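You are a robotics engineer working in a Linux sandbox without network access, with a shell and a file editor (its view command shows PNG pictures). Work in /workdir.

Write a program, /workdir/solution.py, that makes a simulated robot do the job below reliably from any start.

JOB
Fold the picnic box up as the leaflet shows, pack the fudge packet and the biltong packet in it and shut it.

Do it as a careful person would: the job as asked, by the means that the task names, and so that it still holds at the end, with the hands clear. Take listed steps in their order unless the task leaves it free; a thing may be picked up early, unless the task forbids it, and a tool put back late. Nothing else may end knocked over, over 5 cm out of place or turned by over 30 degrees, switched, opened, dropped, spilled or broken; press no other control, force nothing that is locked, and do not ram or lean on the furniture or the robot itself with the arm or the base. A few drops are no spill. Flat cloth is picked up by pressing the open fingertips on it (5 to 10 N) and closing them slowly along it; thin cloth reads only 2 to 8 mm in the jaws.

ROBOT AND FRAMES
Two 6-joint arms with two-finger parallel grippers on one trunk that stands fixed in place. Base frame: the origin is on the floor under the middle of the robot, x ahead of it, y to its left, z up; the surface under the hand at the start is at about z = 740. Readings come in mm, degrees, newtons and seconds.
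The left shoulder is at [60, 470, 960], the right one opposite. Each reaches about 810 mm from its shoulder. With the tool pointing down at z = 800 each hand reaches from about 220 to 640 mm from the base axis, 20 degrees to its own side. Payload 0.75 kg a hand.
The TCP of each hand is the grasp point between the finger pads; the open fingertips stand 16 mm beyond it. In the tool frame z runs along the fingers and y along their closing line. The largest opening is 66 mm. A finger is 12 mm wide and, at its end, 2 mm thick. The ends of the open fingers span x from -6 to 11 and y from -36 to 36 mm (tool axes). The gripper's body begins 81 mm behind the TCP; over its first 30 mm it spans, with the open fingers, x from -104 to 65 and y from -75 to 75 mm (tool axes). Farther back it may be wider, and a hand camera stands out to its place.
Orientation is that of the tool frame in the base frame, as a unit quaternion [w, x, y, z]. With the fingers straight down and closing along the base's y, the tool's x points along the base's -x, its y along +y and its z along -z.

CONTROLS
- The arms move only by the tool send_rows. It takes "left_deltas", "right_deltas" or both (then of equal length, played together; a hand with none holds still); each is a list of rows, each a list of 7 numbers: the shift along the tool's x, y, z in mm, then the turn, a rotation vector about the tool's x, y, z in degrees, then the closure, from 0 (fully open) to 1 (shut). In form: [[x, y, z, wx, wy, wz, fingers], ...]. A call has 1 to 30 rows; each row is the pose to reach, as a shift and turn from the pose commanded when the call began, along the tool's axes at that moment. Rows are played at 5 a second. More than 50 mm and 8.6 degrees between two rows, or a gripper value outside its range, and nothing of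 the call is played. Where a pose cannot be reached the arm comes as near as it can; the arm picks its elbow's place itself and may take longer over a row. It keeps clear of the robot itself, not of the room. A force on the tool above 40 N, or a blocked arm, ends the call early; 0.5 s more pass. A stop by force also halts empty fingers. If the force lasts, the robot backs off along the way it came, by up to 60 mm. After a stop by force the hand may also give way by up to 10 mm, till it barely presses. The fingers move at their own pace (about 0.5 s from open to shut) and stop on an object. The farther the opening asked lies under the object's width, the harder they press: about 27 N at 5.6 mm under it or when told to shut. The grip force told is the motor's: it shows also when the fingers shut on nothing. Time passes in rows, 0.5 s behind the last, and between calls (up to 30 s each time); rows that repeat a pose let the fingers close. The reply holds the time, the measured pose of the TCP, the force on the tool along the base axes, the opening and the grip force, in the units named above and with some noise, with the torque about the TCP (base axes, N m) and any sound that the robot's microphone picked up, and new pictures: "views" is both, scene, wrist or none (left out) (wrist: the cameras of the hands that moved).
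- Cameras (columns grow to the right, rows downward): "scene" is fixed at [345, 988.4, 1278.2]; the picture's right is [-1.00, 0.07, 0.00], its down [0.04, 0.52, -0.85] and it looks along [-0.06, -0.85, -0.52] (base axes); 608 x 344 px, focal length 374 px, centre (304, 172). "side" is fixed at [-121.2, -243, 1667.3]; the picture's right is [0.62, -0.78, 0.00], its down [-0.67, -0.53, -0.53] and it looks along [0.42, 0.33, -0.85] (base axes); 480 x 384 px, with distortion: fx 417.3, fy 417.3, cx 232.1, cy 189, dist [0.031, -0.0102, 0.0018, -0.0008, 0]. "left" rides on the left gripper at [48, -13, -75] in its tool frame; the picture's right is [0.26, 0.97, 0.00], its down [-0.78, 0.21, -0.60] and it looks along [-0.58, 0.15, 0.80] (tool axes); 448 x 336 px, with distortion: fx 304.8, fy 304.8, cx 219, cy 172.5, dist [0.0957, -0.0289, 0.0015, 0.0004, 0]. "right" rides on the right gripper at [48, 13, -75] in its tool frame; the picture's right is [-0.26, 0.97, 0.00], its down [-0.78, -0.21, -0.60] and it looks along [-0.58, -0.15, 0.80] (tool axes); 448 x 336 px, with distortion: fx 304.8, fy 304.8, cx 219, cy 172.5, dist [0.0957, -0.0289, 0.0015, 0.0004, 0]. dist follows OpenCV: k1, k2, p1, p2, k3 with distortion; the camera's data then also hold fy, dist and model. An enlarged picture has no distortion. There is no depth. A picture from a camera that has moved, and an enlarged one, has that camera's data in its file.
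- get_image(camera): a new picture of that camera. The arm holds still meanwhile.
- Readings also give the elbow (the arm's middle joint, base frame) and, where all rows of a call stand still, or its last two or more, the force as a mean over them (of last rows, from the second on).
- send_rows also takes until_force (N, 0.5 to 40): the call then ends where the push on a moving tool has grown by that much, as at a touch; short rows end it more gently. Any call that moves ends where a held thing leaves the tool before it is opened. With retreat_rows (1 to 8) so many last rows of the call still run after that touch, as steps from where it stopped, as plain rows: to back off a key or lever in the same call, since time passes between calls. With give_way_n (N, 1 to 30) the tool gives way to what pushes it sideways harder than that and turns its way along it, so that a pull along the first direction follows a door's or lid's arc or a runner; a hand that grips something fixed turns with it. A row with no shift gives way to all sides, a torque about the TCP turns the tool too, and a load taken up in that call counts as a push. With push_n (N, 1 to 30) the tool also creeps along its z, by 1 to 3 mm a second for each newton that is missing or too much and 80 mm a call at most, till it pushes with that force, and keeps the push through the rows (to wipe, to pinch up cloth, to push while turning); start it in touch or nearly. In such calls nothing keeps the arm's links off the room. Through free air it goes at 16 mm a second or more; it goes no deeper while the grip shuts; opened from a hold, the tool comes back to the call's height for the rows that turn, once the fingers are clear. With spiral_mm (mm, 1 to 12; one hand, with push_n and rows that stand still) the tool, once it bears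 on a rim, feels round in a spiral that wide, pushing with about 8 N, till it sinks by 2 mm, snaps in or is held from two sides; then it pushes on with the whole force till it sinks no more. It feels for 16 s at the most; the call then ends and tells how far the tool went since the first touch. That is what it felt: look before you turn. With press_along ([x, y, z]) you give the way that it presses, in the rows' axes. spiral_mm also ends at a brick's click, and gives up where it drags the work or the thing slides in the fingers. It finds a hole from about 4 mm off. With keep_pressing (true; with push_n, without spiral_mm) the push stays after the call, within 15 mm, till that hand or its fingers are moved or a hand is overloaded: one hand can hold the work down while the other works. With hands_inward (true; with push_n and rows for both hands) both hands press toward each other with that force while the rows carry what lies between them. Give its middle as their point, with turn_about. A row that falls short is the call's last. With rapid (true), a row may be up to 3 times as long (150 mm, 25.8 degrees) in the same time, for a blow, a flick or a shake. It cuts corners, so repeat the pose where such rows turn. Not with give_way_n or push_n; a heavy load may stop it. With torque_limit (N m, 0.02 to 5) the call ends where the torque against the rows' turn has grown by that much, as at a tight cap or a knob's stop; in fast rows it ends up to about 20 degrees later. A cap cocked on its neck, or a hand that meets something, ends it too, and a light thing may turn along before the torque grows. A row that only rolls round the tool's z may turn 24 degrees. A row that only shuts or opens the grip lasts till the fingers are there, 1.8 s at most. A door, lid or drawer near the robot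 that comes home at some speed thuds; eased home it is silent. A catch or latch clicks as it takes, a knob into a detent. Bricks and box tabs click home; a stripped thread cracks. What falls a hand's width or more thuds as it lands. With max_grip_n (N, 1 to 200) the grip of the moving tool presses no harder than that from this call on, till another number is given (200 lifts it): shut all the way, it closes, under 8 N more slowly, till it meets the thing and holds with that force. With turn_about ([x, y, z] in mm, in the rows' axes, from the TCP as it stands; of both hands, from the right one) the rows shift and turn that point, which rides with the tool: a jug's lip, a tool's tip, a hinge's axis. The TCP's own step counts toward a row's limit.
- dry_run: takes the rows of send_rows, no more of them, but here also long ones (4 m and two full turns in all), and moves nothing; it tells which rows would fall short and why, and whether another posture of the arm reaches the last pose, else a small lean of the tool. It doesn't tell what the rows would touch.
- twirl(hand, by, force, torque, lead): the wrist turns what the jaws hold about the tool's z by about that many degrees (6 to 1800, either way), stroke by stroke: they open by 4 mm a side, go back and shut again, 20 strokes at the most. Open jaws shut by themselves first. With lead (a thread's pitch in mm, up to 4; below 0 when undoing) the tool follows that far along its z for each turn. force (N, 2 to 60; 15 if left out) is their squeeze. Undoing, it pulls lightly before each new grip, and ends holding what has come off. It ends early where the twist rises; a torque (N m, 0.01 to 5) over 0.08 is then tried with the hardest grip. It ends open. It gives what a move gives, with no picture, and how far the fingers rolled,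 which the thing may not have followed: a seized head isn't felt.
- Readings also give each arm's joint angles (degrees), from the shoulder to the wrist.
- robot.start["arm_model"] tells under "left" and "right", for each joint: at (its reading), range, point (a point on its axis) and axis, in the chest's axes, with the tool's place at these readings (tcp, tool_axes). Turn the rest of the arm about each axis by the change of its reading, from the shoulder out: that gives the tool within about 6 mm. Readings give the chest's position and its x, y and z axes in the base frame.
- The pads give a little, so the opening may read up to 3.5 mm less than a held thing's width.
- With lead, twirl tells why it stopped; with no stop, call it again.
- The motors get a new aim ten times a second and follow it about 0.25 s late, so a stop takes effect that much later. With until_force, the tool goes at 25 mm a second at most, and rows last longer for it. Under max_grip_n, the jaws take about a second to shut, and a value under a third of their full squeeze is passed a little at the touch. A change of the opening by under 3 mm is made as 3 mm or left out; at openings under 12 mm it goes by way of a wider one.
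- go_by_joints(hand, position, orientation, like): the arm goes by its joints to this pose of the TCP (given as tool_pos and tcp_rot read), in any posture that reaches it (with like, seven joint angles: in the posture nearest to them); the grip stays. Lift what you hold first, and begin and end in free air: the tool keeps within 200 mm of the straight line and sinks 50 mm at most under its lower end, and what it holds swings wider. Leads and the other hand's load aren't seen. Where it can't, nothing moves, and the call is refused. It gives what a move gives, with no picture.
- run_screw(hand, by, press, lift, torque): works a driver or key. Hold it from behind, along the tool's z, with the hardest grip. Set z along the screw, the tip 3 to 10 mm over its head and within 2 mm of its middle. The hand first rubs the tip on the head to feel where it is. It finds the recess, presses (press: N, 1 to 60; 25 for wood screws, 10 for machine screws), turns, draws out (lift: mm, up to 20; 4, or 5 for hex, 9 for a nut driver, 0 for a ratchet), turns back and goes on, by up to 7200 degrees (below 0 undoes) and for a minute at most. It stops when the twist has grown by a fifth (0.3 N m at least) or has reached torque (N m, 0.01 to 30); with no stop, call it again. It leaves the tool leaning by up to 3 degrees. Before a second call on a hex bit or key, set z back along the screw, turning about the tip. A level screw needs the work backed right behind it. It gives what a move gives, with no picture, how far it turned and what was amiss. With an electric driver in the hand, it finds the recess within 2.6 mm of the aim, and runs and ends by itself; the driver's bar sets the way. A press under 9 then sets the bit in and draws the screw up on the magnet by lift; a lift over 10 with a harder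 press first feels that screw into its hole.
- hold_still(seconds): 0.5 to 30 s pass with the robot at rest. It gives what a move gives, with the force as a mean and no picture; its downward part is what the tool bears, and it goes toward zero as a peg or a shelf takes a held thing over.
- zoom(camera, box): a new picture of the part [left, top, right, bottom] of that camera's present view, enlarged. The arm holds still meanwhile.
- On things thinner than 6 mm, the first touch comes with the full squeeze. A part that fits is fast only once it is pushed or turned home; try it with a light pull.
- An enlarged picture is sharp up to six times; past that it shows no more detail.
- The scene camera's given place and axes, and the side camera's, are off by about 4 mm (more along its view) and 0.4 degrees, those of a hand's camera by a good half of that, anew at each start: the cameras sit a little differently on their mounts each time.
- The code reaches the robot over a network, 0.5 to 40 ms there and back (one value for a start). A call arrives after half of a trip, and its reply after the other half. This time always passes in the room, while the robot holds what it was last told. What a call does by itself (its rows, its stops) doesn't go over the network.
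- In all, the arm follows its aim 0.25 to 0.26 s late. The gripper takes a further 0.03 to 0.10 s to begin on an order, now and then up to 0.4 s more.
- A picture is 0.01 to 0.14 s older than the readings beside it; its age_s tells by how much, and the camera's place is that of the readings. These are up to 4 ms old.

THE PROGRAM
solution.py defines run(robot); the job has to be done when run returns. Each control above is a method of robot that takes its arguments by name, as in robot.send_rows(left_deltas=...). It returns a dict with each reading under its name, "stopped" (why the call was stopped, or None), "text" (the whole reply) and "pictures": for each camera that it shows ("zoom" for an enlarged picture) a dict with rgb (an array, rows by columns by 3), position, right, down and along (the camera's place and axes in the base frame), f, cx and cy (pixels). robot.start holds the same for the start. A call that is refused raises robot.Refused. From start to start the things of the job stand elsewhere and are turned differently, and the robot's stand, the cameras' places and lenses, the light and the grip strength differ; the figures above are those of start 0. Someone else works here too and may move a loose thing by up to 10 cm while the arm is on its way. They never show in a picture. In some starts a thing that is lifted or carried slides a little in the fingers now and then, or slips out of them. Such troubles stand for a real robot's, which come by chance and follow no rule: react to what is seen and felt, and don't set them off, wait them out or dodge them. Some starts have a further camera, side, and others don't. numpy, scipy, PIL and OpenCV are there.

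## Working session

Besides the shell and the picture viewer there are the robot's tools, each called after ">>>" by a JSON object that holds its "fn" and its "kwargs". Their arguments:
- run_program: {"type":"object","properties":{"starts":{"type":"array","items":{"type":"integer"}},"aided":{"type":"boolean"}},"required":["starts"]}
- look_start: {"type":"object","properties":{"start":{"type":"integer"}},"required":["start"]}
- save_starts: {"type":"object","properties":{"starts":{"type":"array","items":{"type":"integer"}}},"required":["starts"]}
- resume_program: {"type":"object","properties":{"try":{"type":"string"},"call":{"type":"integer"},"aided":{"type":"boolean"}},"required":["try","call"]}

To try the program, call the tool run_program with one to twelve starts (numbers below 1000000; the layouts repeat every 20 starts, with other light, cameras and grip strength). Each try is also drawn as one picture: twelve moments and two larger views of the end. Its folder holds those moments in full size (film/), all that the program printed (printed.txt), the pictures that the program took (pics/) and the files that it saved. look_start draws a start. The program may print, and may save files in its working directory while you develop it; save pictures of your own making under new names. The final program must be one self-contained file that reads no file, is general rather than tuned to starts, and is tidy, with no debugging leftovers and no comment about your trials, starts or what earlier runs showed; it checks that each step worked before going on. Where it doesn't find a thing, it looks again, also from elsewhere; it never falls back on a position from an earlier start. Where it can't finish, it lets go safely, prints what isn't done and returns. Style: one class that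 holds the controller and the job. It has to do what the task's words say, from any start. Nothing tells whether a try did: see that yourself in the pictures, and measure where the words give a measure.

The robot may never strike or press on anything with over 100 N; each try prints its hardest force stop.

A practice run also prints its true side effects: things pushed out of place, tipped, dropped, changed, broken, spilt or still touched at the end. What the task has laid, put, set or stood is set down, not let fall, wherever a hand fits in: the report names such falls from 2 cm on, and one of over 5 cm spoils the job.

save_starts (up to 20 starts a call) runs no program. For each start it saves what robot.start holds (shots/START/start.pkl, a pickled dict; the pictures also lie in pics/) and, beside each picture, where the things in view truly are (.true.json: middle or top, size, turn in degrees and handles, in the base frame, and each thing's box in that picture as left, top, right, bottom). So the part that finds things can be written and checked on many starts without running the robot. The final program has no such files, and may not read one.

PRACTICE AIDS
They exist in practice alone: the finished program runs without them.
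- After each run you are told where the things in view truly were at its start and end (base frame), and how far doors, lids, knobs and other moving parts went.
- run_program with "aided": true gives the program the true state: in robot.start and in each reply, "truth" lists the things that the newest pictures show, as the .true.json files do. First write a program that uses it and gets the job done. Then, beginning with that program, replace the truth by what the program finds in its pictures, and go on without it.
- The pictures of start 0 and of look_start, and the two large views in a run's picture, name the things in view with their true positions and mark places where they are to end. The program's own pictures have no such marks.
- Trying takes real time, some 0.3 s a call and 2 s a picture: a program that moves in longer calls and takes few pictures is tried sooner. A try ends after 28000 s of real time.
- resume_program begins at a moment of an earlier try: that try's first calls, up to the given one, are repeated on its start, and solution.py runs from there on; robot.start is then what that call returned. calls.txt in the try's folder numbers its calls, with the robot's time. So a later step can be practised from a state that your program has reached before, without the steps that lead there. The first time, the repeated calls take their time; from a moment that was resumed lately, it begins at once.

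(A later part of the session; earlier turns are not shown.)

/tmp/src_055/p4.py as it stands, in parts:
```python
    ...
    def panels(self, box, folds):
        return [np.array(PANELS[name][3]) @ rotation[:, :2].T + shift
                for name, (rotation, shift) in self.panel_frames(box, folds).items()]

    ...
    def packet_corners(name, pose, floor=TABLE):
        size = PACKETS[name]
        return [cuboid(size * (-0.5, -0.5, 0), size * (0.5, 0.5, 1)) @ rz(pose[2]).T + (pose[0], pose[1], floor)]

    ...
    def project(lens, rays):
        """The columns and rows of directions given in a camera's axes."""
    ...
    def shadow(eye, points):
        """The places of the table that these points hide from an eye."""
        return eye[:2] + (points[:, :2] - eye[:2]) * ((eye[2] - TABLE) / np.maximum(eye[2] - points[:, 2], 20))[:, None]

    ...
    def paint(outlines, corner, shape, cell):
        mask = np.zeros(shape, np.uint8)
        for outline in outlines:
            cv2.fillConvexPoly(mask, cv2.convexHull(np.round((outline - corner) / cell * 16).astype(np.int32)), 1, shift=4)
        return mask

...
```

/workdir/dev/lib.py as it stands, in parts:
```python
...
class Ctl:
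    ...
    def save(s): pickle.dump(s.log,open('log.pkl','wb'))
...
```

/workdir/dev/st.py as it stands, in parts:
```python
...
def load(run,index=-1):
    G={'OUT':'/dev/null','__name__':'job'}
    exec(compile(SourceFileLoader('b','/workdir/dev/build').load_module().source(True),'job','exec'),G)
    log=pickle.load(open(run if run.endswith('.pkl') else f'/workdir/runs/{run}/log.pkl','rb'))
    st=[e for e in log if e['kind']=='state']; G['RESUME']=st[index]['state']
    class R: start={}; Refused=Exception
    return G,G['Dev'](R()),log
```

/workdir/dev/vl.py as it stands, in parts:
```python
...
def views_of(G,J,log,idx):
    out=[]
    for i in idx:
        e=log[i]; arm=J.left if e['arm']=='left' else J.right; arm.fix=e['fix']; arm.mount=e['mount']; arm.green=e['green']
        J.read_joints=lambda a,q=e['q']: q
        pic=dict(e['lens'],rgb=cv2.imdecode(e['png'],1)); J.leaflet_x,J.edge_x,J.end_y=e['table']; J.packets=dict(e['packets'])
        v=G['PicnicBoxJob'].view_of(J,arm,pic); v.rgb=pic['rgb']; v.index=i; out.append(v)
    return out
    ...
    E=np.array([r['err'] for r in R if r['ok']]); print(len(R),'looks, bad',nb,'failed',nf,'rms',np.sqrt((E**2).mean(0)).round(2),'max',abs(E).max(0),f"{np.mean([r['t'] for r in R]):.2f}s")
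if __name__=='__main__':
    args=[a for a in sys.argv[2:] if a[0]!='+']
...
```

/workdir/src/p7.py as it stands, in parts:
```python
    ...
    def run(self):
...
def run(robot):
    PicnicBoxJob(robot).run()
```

View /workdir/dev/m.png

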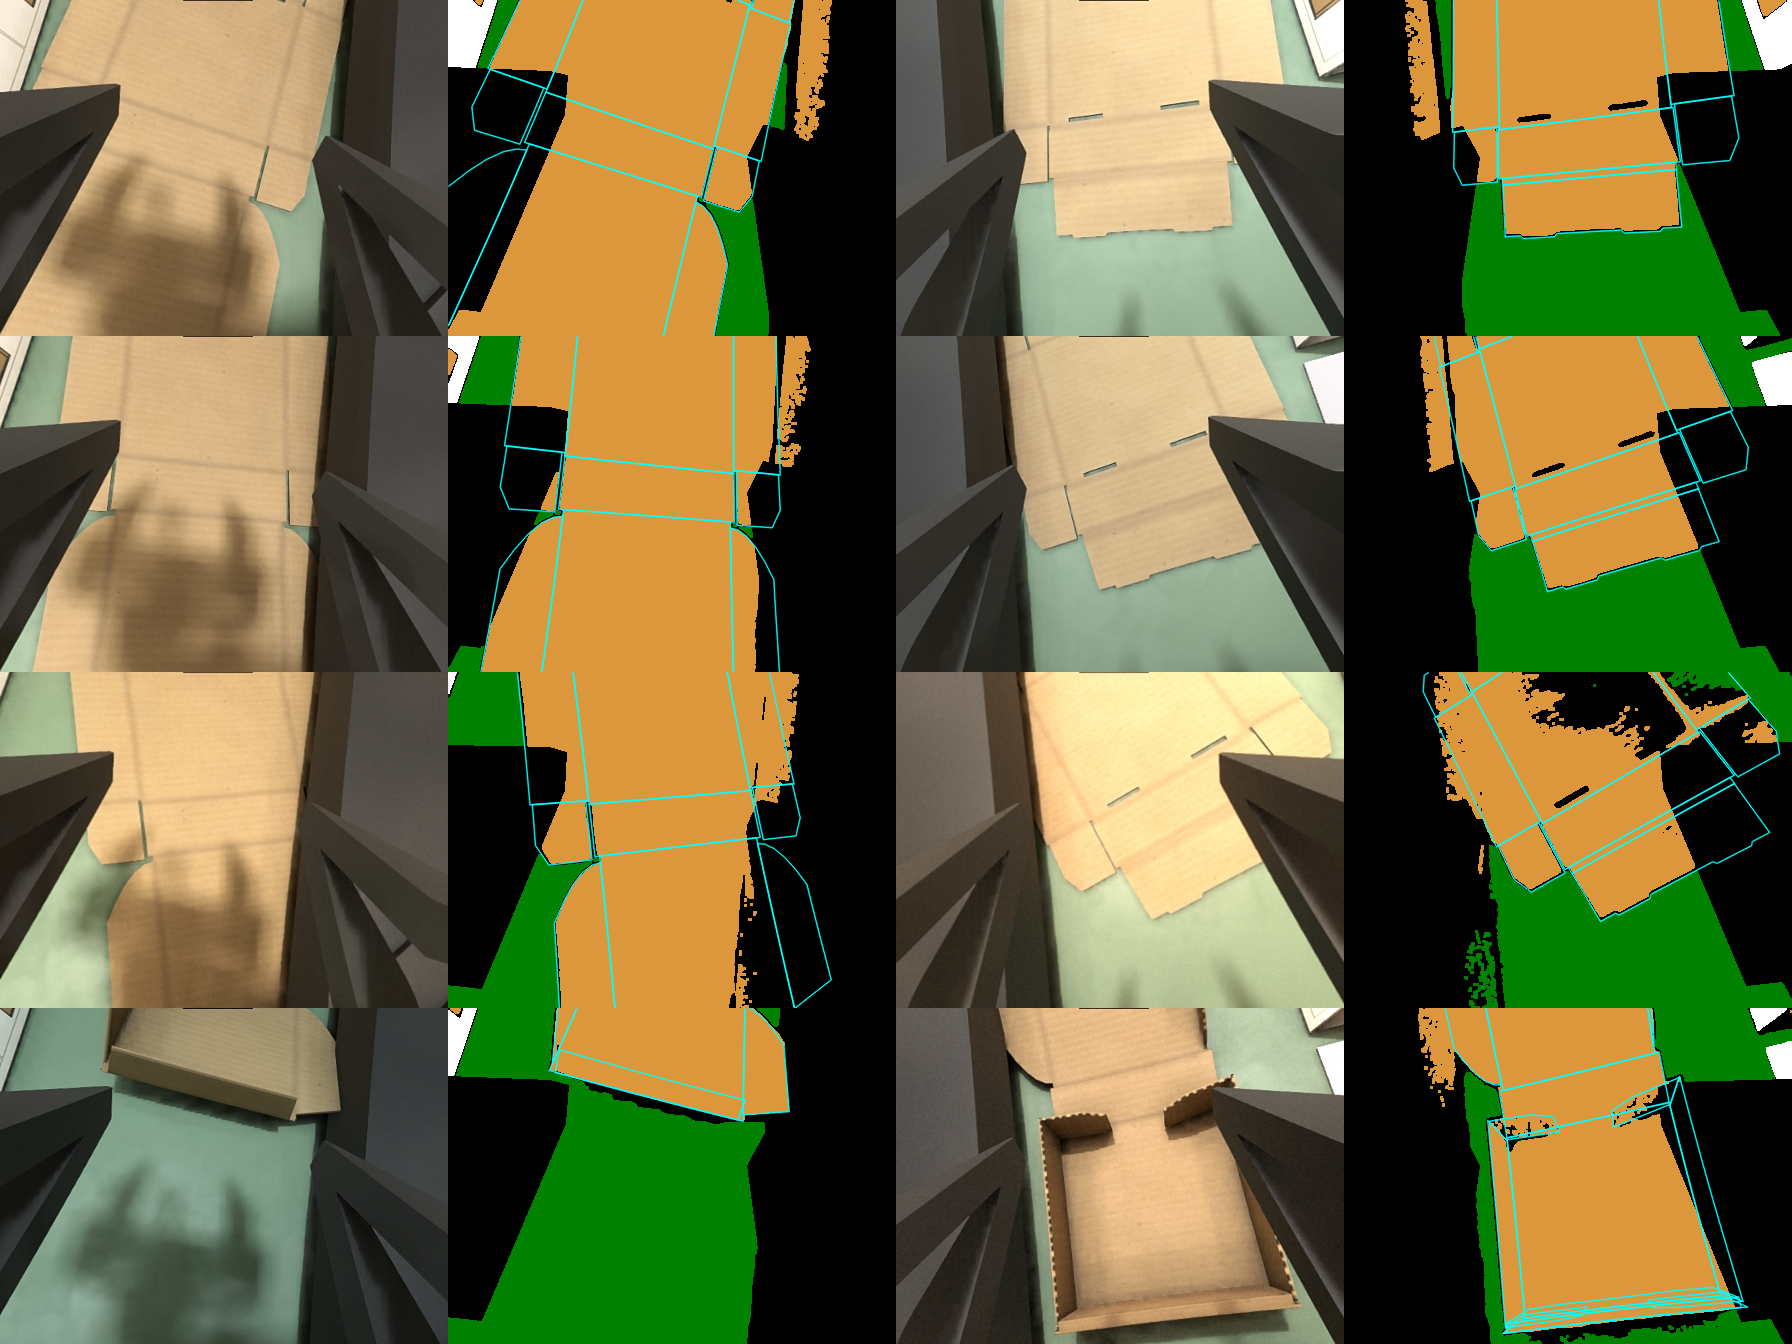

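```bash
cd /workdir; dev/vl.py show 055_start2:441,487 055_start17:115 055_start15:159
```

```text
fit 0 ([317.7 36.2 0.2] 38 0.0 [0.6 1.0 0.3])
fit 24 ([317.4 36.5 0.3] 36 0.0 [0.6 1.0 0.2])
fit 180 ([317.4 36.2 0.3] 38 0.0 [0.6 1.0 0.2])
055_start2 441 False  | got [322.  42.  -3.] fs:91 ns:86 fbe:98 nbe:99 ffe:98 nfe:101 fw:14 | true [316.3  37.5   0.1] fs:90 ns:87 fbe:93 nbe:92 ffe:101 nfe:101 fw:11
fit 0 None
fit 24 None
fit 180 None
055_start2 487 False fw:90 wt:82 iw:98 | got [317.2  35.7   0.4] fs:90 ns:86 fbe:99 nbe:99 ffe:98 nfe:101 fw:32 wt:-2 | true [320.3  38.5   0.4] fs:91 ns:91 fbe:93 nbe:92 ffe:90 nfe:90 fw:90 wt:80 iw:99
fit 0 ([439.7 81.0 4.3] 119 0.0 [0.4 0.3 0.1])
055_start17 115 True ns:91 nfe:-40 nbe:-40 | got [439.7  81.    4.3] fs:76 ns:42 nbe:-9 | true [440.1  81.7   4.8] fs:78
fit 0 ([389.5 79.3 1.5] 150 0.0 [0.3 0.3 0.1])
055_start15 159 True ns:91 nfe:-40 nbe:-40 | got [389.5  79.3   1.5] fs:78 ns:17 nbe:-28 nfe:-17 | true [389.7  79.2   1.4] fs:79 ns:22
```

View /workdir/dev/m.png

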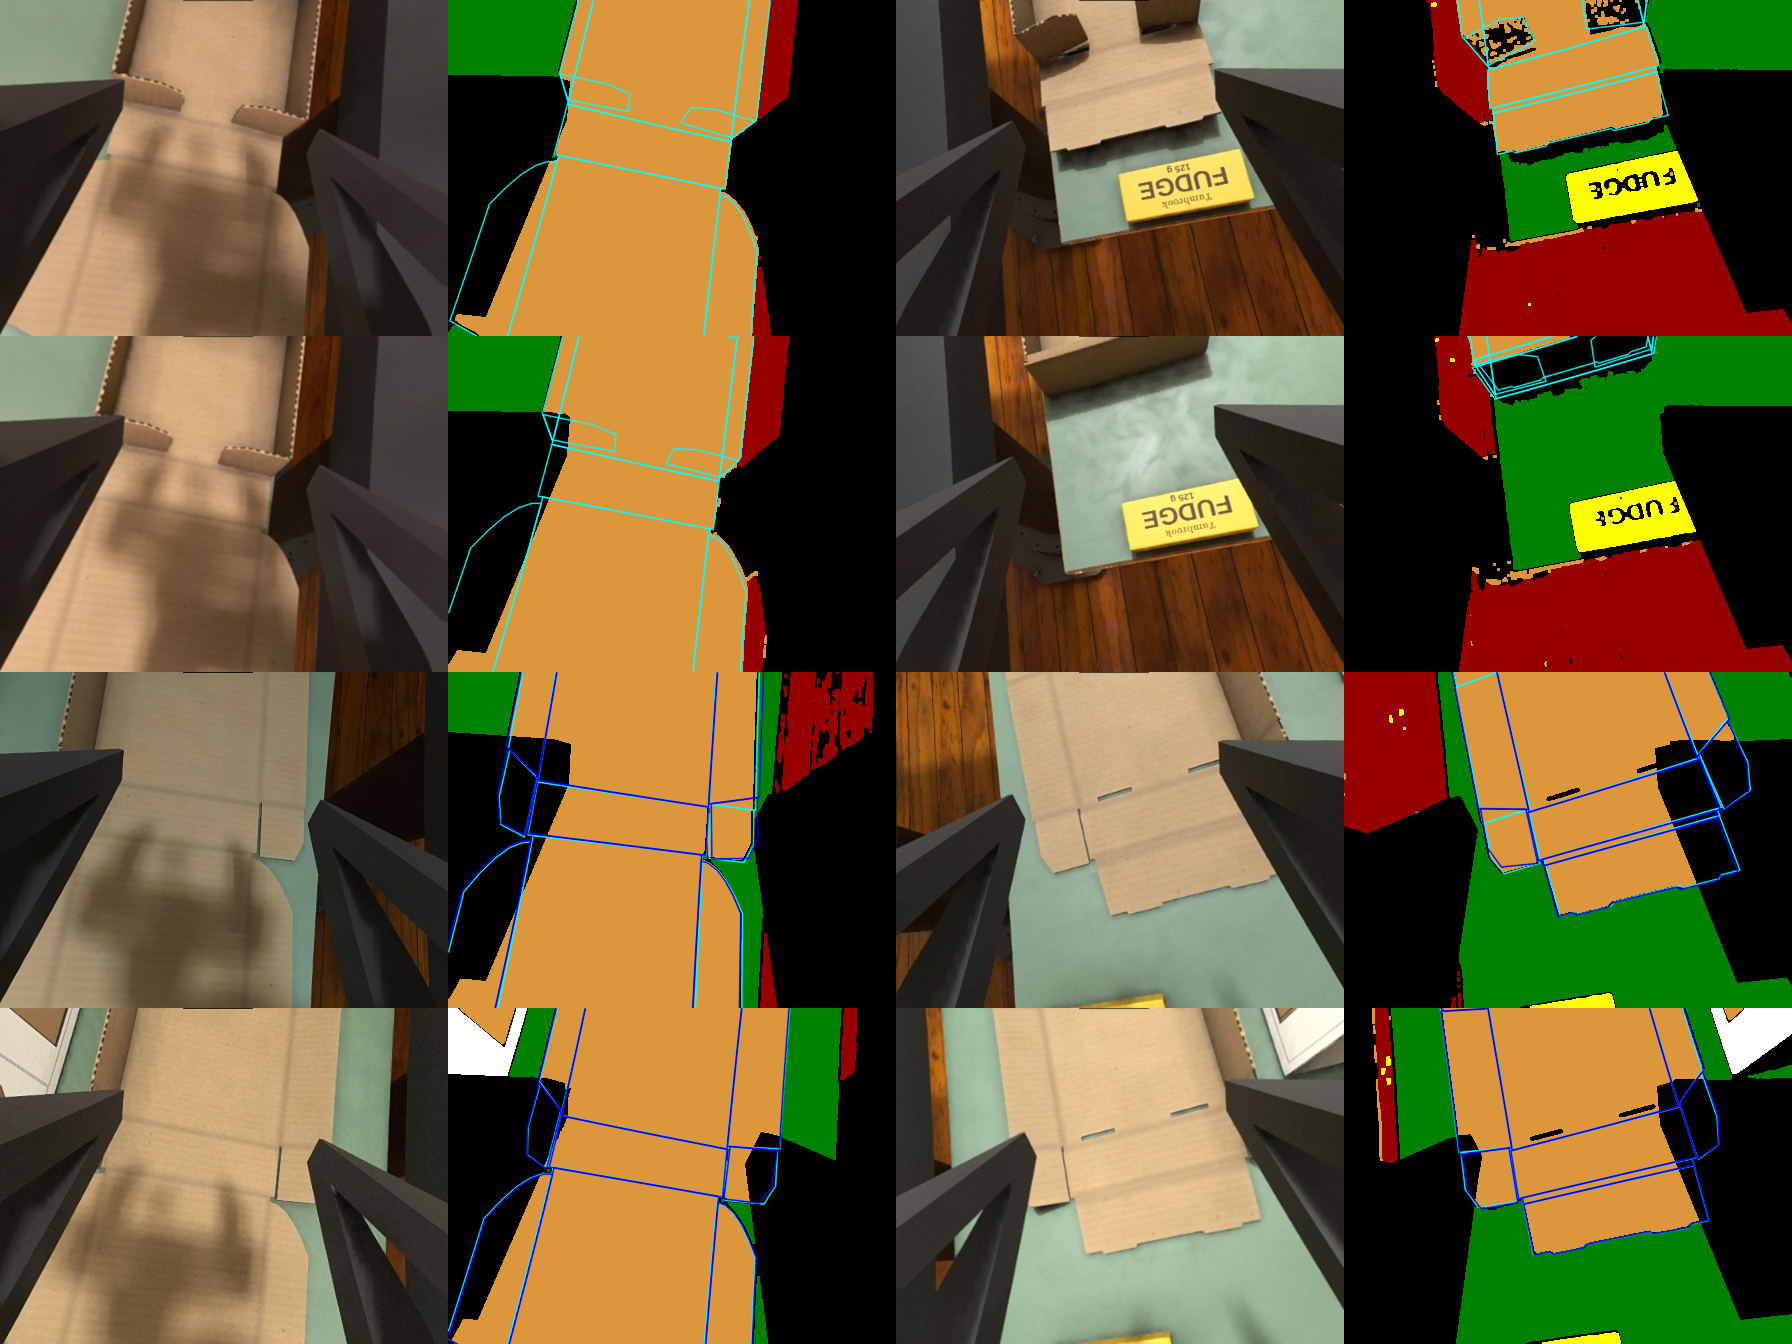

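```bash
cd /workdir; dev/vl.py show 055_start5:510,540 055_start15:591 055_start7:611 | cut -c1-260
```

```text
fit 0 ([329.3 44.8 0.6] 102 0.0 [0.5 0.5 0.2])
055_start5 510 True fw:90 wt:82 iw:98 | got [329.3  44.8   0.6] fs:89 ns:90 fbe:98 nbe:101 ffe:99 nfe:101 fw:103 wt:82 iw:98 | true [328.7  45.5   0.8] fs:90 ns:90 fbe:101 nbe:92 ffe:90 nfe:90 fw:90 wt:80 iw:99
fit 0 ([328.9 42.9 1.0] 118 22.5 [0.6 0.6 0.2])
055_start5 540 True bw:11 l:10 fl:65 | got [328.9  42.9   1. ] fs:89 ns:89 fbe:98 nbe:101 ffe:99 nfe:101 fw:89 wt:82 iw:98 bw:15 l:7 fl:25 | true [327.7  44.5   1.1] fs:90 ns:90 fbe:101 nbe:92 ffe:90 nfe:90 fw:90 wt:80 iw:99 bw:14 l:10 fl:66
fit 0 ([366.4 -48.9 0.5] 122 0.0 [0.6 0.3 0.2])
055_start15 591 True bw:90 l:92 fl:88 | got [366.4 -48.9   0.5] fs:90 ns:90 fbe:98 nbe:101 ffe:99 nfe:102 fw:89 wt:83 iw:98 bw:104 l:92 fwg:94 nwg:96 fl:88 | true [367.6 -49.    0.4] fs:91 ns:91 fbe:101 nbe:101 ffe:90 nfe:90 fw:90 wt:82 iw:97 bw:89 l:92 fwg:96
fit 0 ([363.7 -47.7 -0.5] 108 0.0 [0.6 0.4 0.3])
055_start7 611 True bw:90 l:92 fl:88 | got [363.7 -47.7  -0.5] fs:86 ns:91 fbe:101 nbe:101 ffe:90 nfe:90 fw:87 wt:80 iw:99 bw:104 l:92 fwg:93 nwg:93 fl:88 | true [364.6 -49.   -0.7] fs:90 ns:90 fbe:101 nbe:101 ffe:90 nfe:90 fw:90 wt:81 iw:98 bw:89 l:92 fwg:95 
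```

View /workdir/dev/m.png

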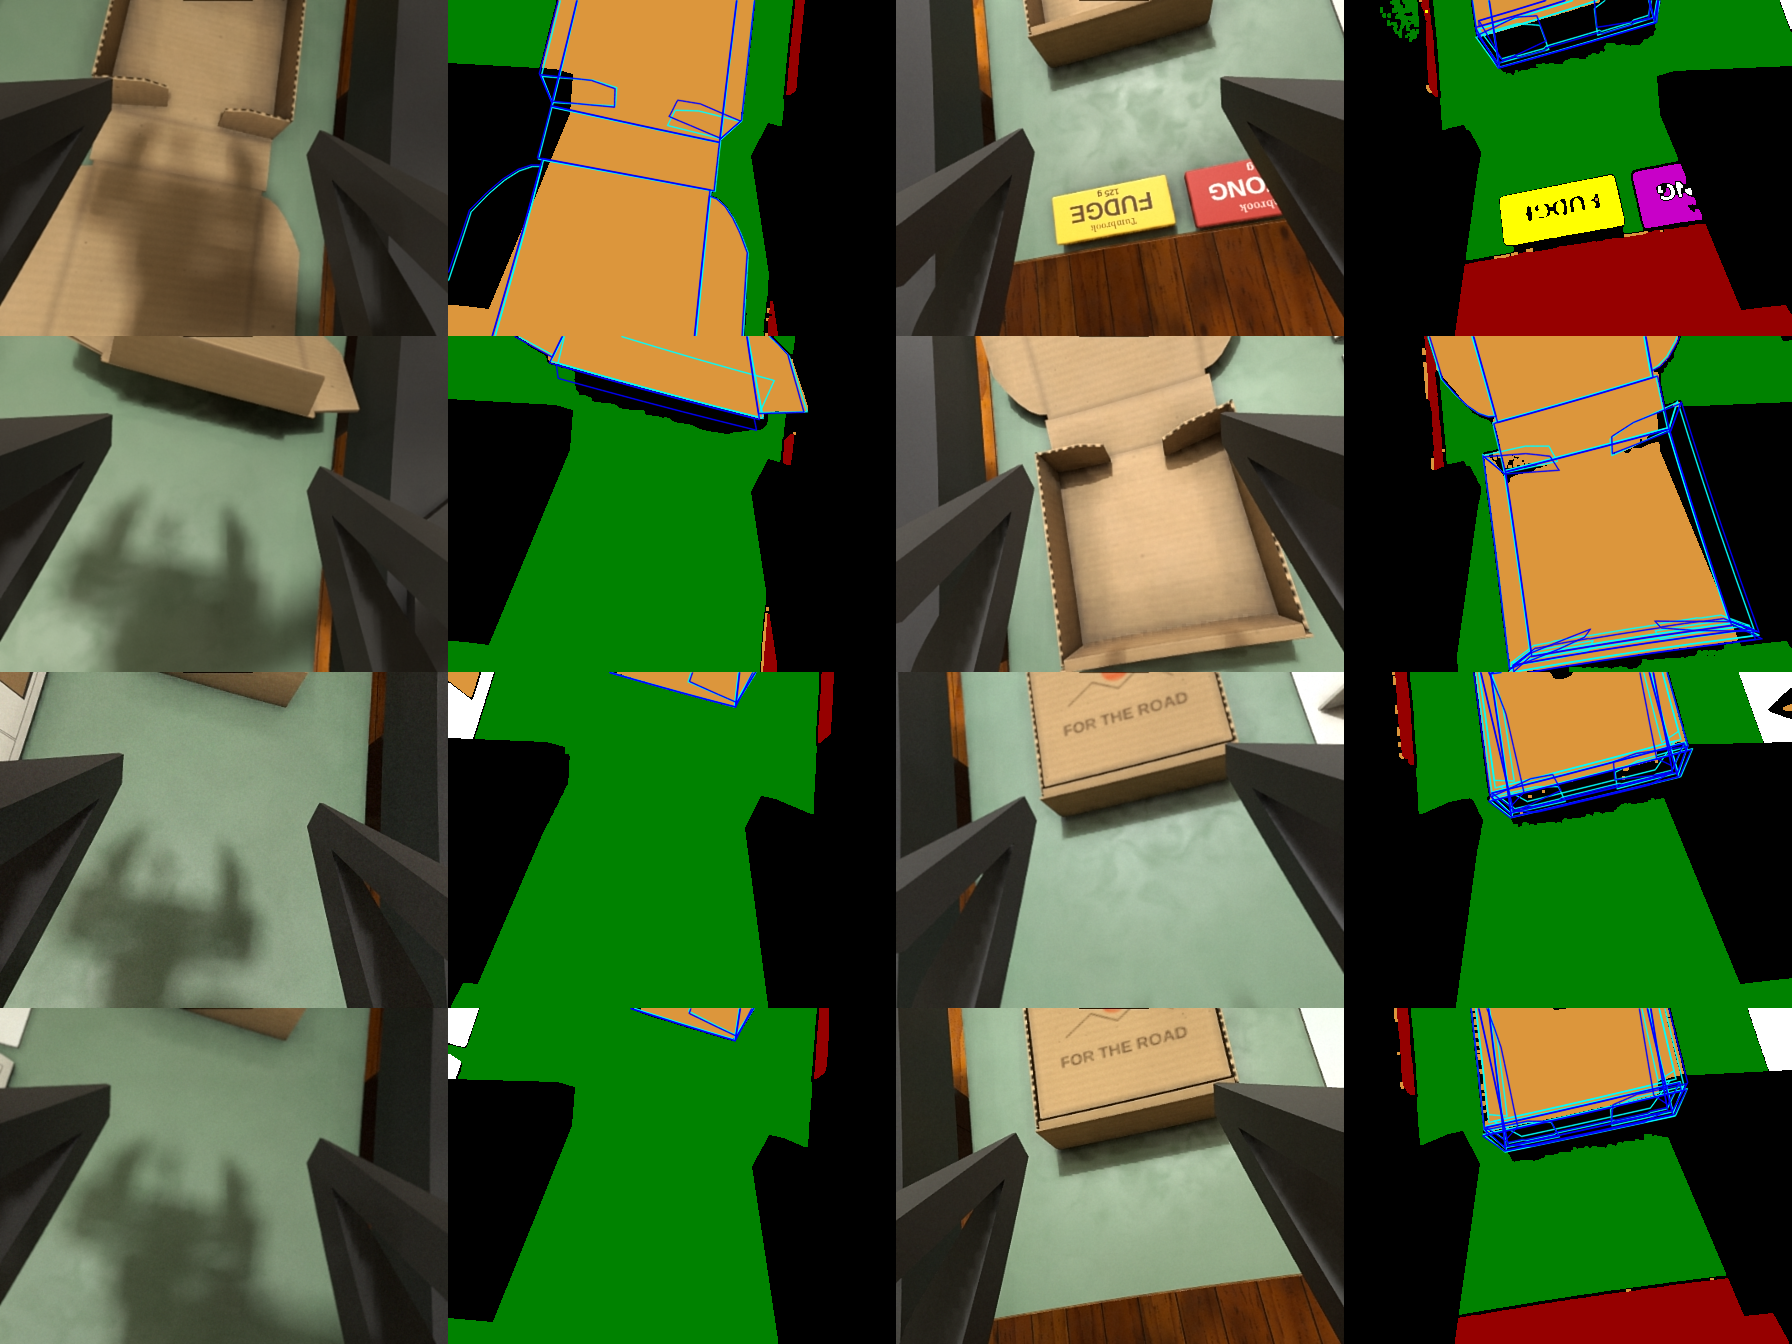

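```bash
cd /workdir; cat > dev/px.py <<'EOF'
import sys; sys.path.insert(0,'/workdir/dev')
from vl import *
import matplotlib; 
EOF
python3 -c "import matplotlib" ; cat > dev/px.py <<'EOF'
import sys; sys.path.insert(0,'/workdir/dev')
from vl import *
def labels(G,J,v,box,folds):
    H,W=v.rgb.shape[:2]; L=v.lens; K=np.array([[L['f'],0,L['cx']-.5],[0,L['fy'],L['cy']-.5],[0,0,1]])
    px=np.stack(np.meshgrid(np.arange(W),np.arange(H)),-1).reshape(-1,1,2).astype(np.float32)
    r=cv2.undistortPoints(px,K,np.array(L['dist'],float)).reshape(H,W,2); r=np.concatenate([r,np.ones((H,W,1))],-1)@v.axes.T
    hit=lambda z: v.eye+r*((z-v.eye[2])/np.minimum(r[...,2],-1e-3))[...,None]
    P=hit(740); corner=np.array([0,-700.]); m=J.paint([J.shadow(v.eye,p) for p in J.panels(box,folds)],corner,(1500,900),1)
    pk=J.paint([J.shadow(v.eye,J.packet_corners(n,p)[0]) for n,p in J.packets.items()],corner,(1500,900),1)
    g=lambda m: cv2.remap(m,(P[...,0]-corner[0]).astype(np.float32),(P[...,1]-corner[1]).astype(np.float32),cv2.INTER_NEAREST)
    free=np.ones((H,W),np.uint8)
    for f in (1,-1): cv2.fillConvexPoly(free,cv2.convexHull(np.stack(J.project(L,(G['FINGER']*(1,f,1)-v.arm.mount[0])@v.arm.mount[1]),1).astype(np.int32)),0)
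    ok=(cv2.erode(free,np.ones((9,9)))>0)&(hit(790)[...,0]>163)
    card=(cv2.erode(g(m),np.ones((9,9)))>0)&ok
    table=(cv2.dilate(g(m),np.ones((9,9)))==0)&(cv2.dilate(g(pk),np.ones((25,25)))==0)&ok&(P[...,0]>J.edge_x+8)&(P[...,0]<J.leaflet_x-12)&(P[...,1]>J.end_y+10)&(P[...,1]<520)
    ground=(cv2.dilate(g(m),np.ones((9,9)))==0)&(cv2.dilate(g(pk),np.ones((25,25)))==0)&ok&(((P[...,0]<J.edge_x-12)|(P[...,1]<J.end_y-15))&(P[...,0]<J.leaflet_x-12))
    return card,table,ground
def job(run):
    G,J,log=st.load(run); out=[]; rng=np.random.default_rng(0)
    for e in [e for e in log if e['kind']=='look' and 'true' in e][::2]:
        for v in views_of(G,J,log,e['views'][-2:]):
            lab=labels(G,J,v,*e['true']); rgb=cv2.GaussianBlur(v.rgb.astype(np.float32),(0,0),1.6)+4; g=log[v.index]['green']
            F=np.stack([np.log(rgb[...,0]/rgb[...,1])-g[0],np.log(rgb[...,2]/rgb[...,1])-g[1],rgb.max(2)],-1)
            for k,m in enumerate(lab):
                f=F[m]; p=np.where((f[:,2]<60)|(f[:,2]>245),.2,.01); f=f[rng.random(len(f))<p]; out.append(np.c_[f,np.full(len(f),k),np.full(len(f),int(run.split('start')[1])*2+(v.arm.name=='right'))])
    return np.vstack(out).astype(np.float32)
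if __name__=='__main__':
    from multiprocessing import Pool
    D=np.vstack(Pool(2).map(job,[os.path.basename(p) for p in sorted(glob.glob('/workdir/runs/055*'))],1)); np.save('/tmp/px.npy',D)
    ims=[]
    for lo,hi in ((0,16),(16,22),(22,30),(30,38),(38,48),(48,60),(60,120),(120,245),(245,256),(256,300)):
        im=np.zeros((340,340,3),np.float32); d=D[(D[:,2]>=lo)&(D[:,2]<hi)]
        for k,ch in ((0,2),(1,1),(2,0)):
            x=d[d[:,3]==k]; h=np.histogram2d(-x[:,1],x[:,0],340,[(-.6,1.1),(-.4,1.3)])[0]; h=cv2.GaussianBlur(h,(0,0),1); im[...,ch]=np.log1p(h*5)/max(1e-6,np.log1p(h.max()*5))*255
        im=im.astype(np.uint8)
        for t in np.arange(-.4,1.3,.2): x=int((t+.4)*200); y=int((t+.6)*200); im[:,min(x,339)]|=40+60*(abs(t)<.01); im[min(y,339)]|=40+60*(abs(t)<.01)
        cv2.putText(im,f'{lo}-{hi} '+' '.join(str((d[:,3]==k).sum()//100) for k in range(3)),(3,14),0,.45,(255,255,255),1); ims.append(im)
    cv2.imwrite('/workdir/dev/m.png',np.vstack([np.hstack(ims[:5]),np.hstack(ims[5:])]))
EOF
time python3 dev/px.py
```

```text
Traceback (most recent call last):
  File "<string>", line 1, in <module>
    import matplotlib
ModuleNotFoundError: No module named 'matplotlib'
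Traceback (most recent call last):
  File "/workdir/dev/px.py", line 36, in <module>
    for t in np.arange(-.4,1.3,.2): x=int((t+.4)*200); y=int((t+.6)*200); im[:,min(x,339)]|=40+60*(abs(t)<.01); im[min(y,339)]|=40+60*(abs(t)<.01)
                                                                          ^^^^^^^^^^^^^^^^^^^^^^^^^^^^^^^^^^^^
numpy._core._exceptions._UFuncOutputCastingError: Cannot cast ufunc 'bitwise_or' output from dtype('int64') to dtype('uint8') with casting rule 'same_kind'

real	0m15.148s
user	0m25.155s
sys	0m2.143s
```

View /workdir/dev/m.png

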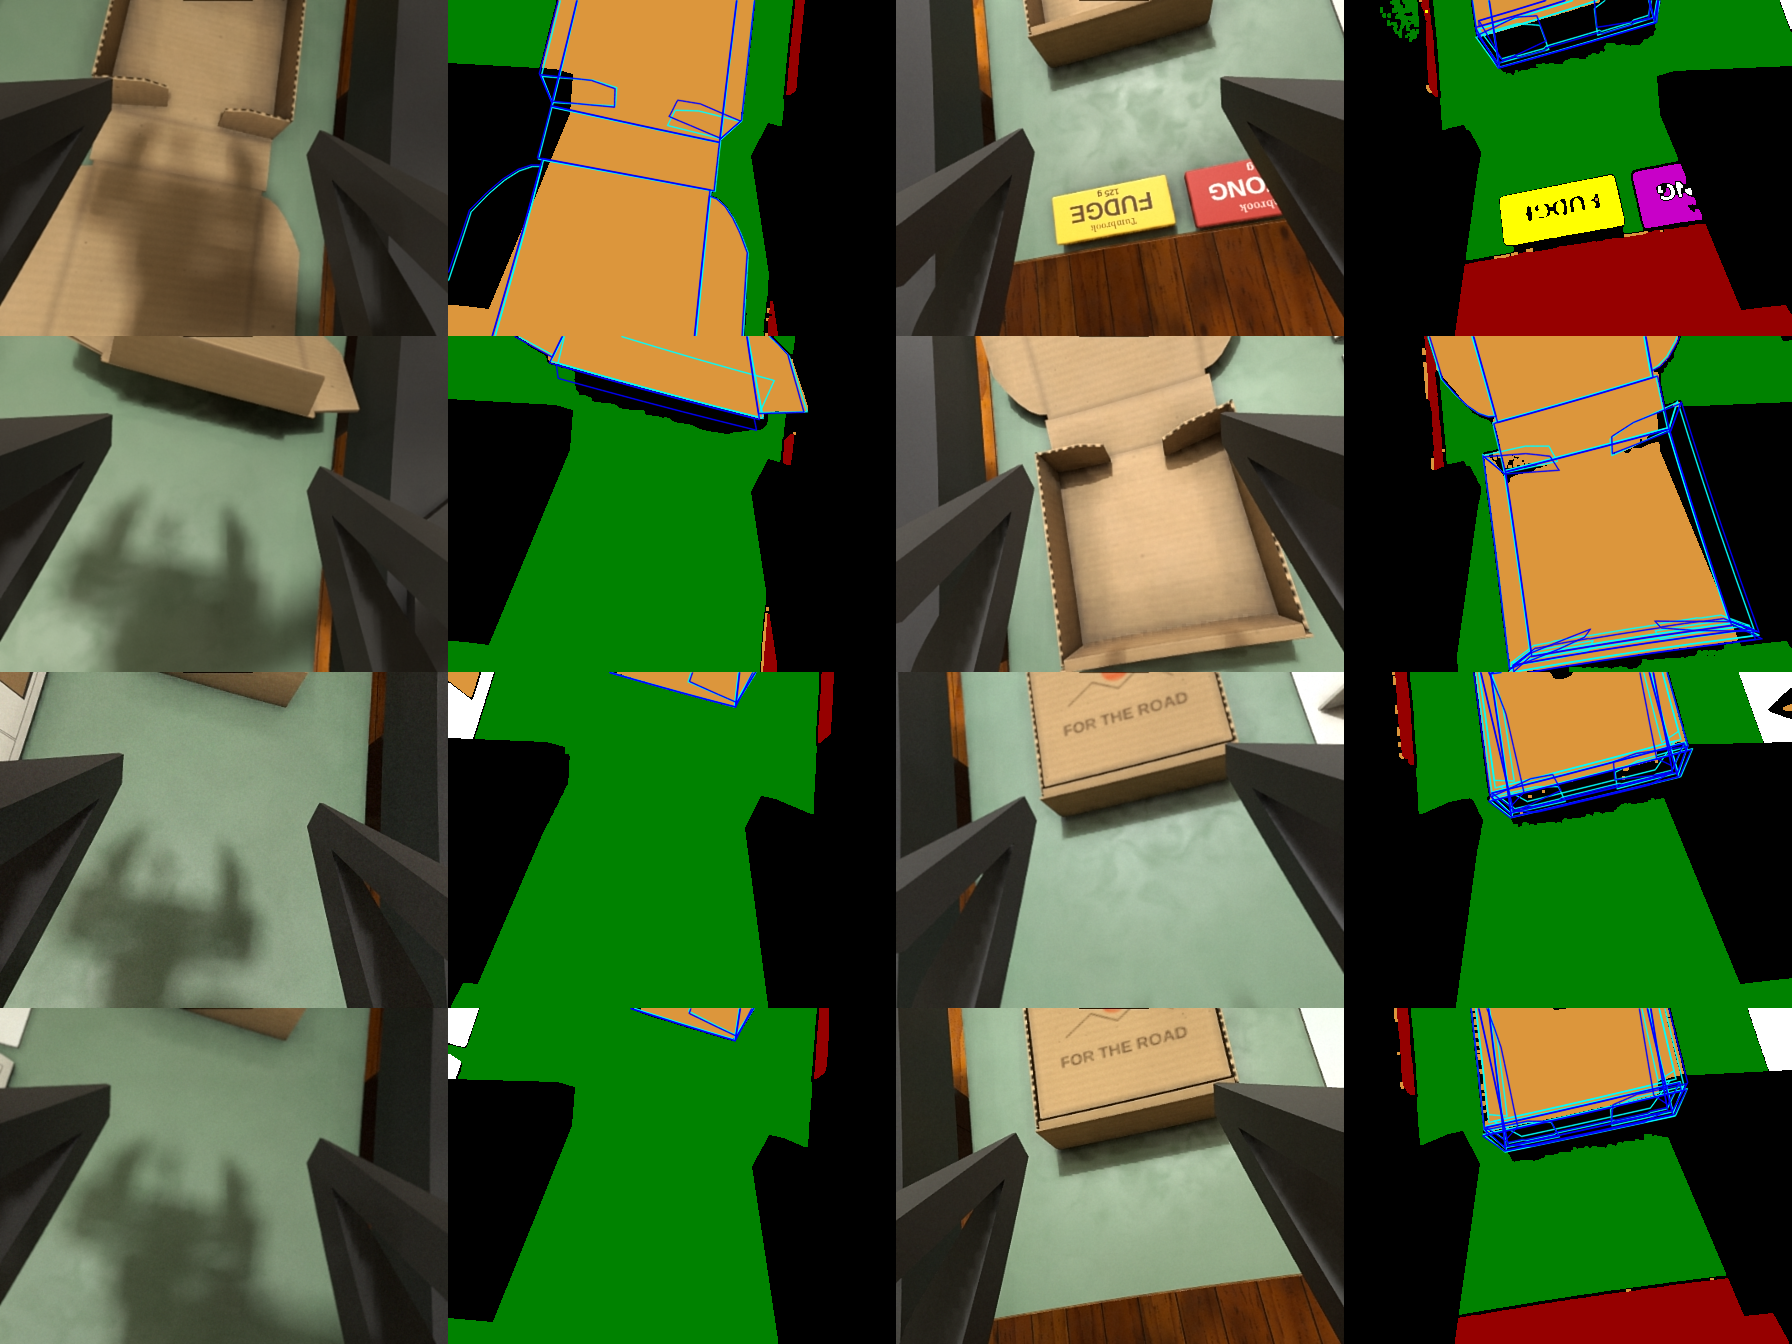

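```bash
cd /workdir; sed -i 's/|=40+60\*(abs(t)<.01)/|=np.uint8(40+60*(abs(t)<.01))/g' dev/px.py; python3 dev/px.py && echo ok
```

```text
ok
```

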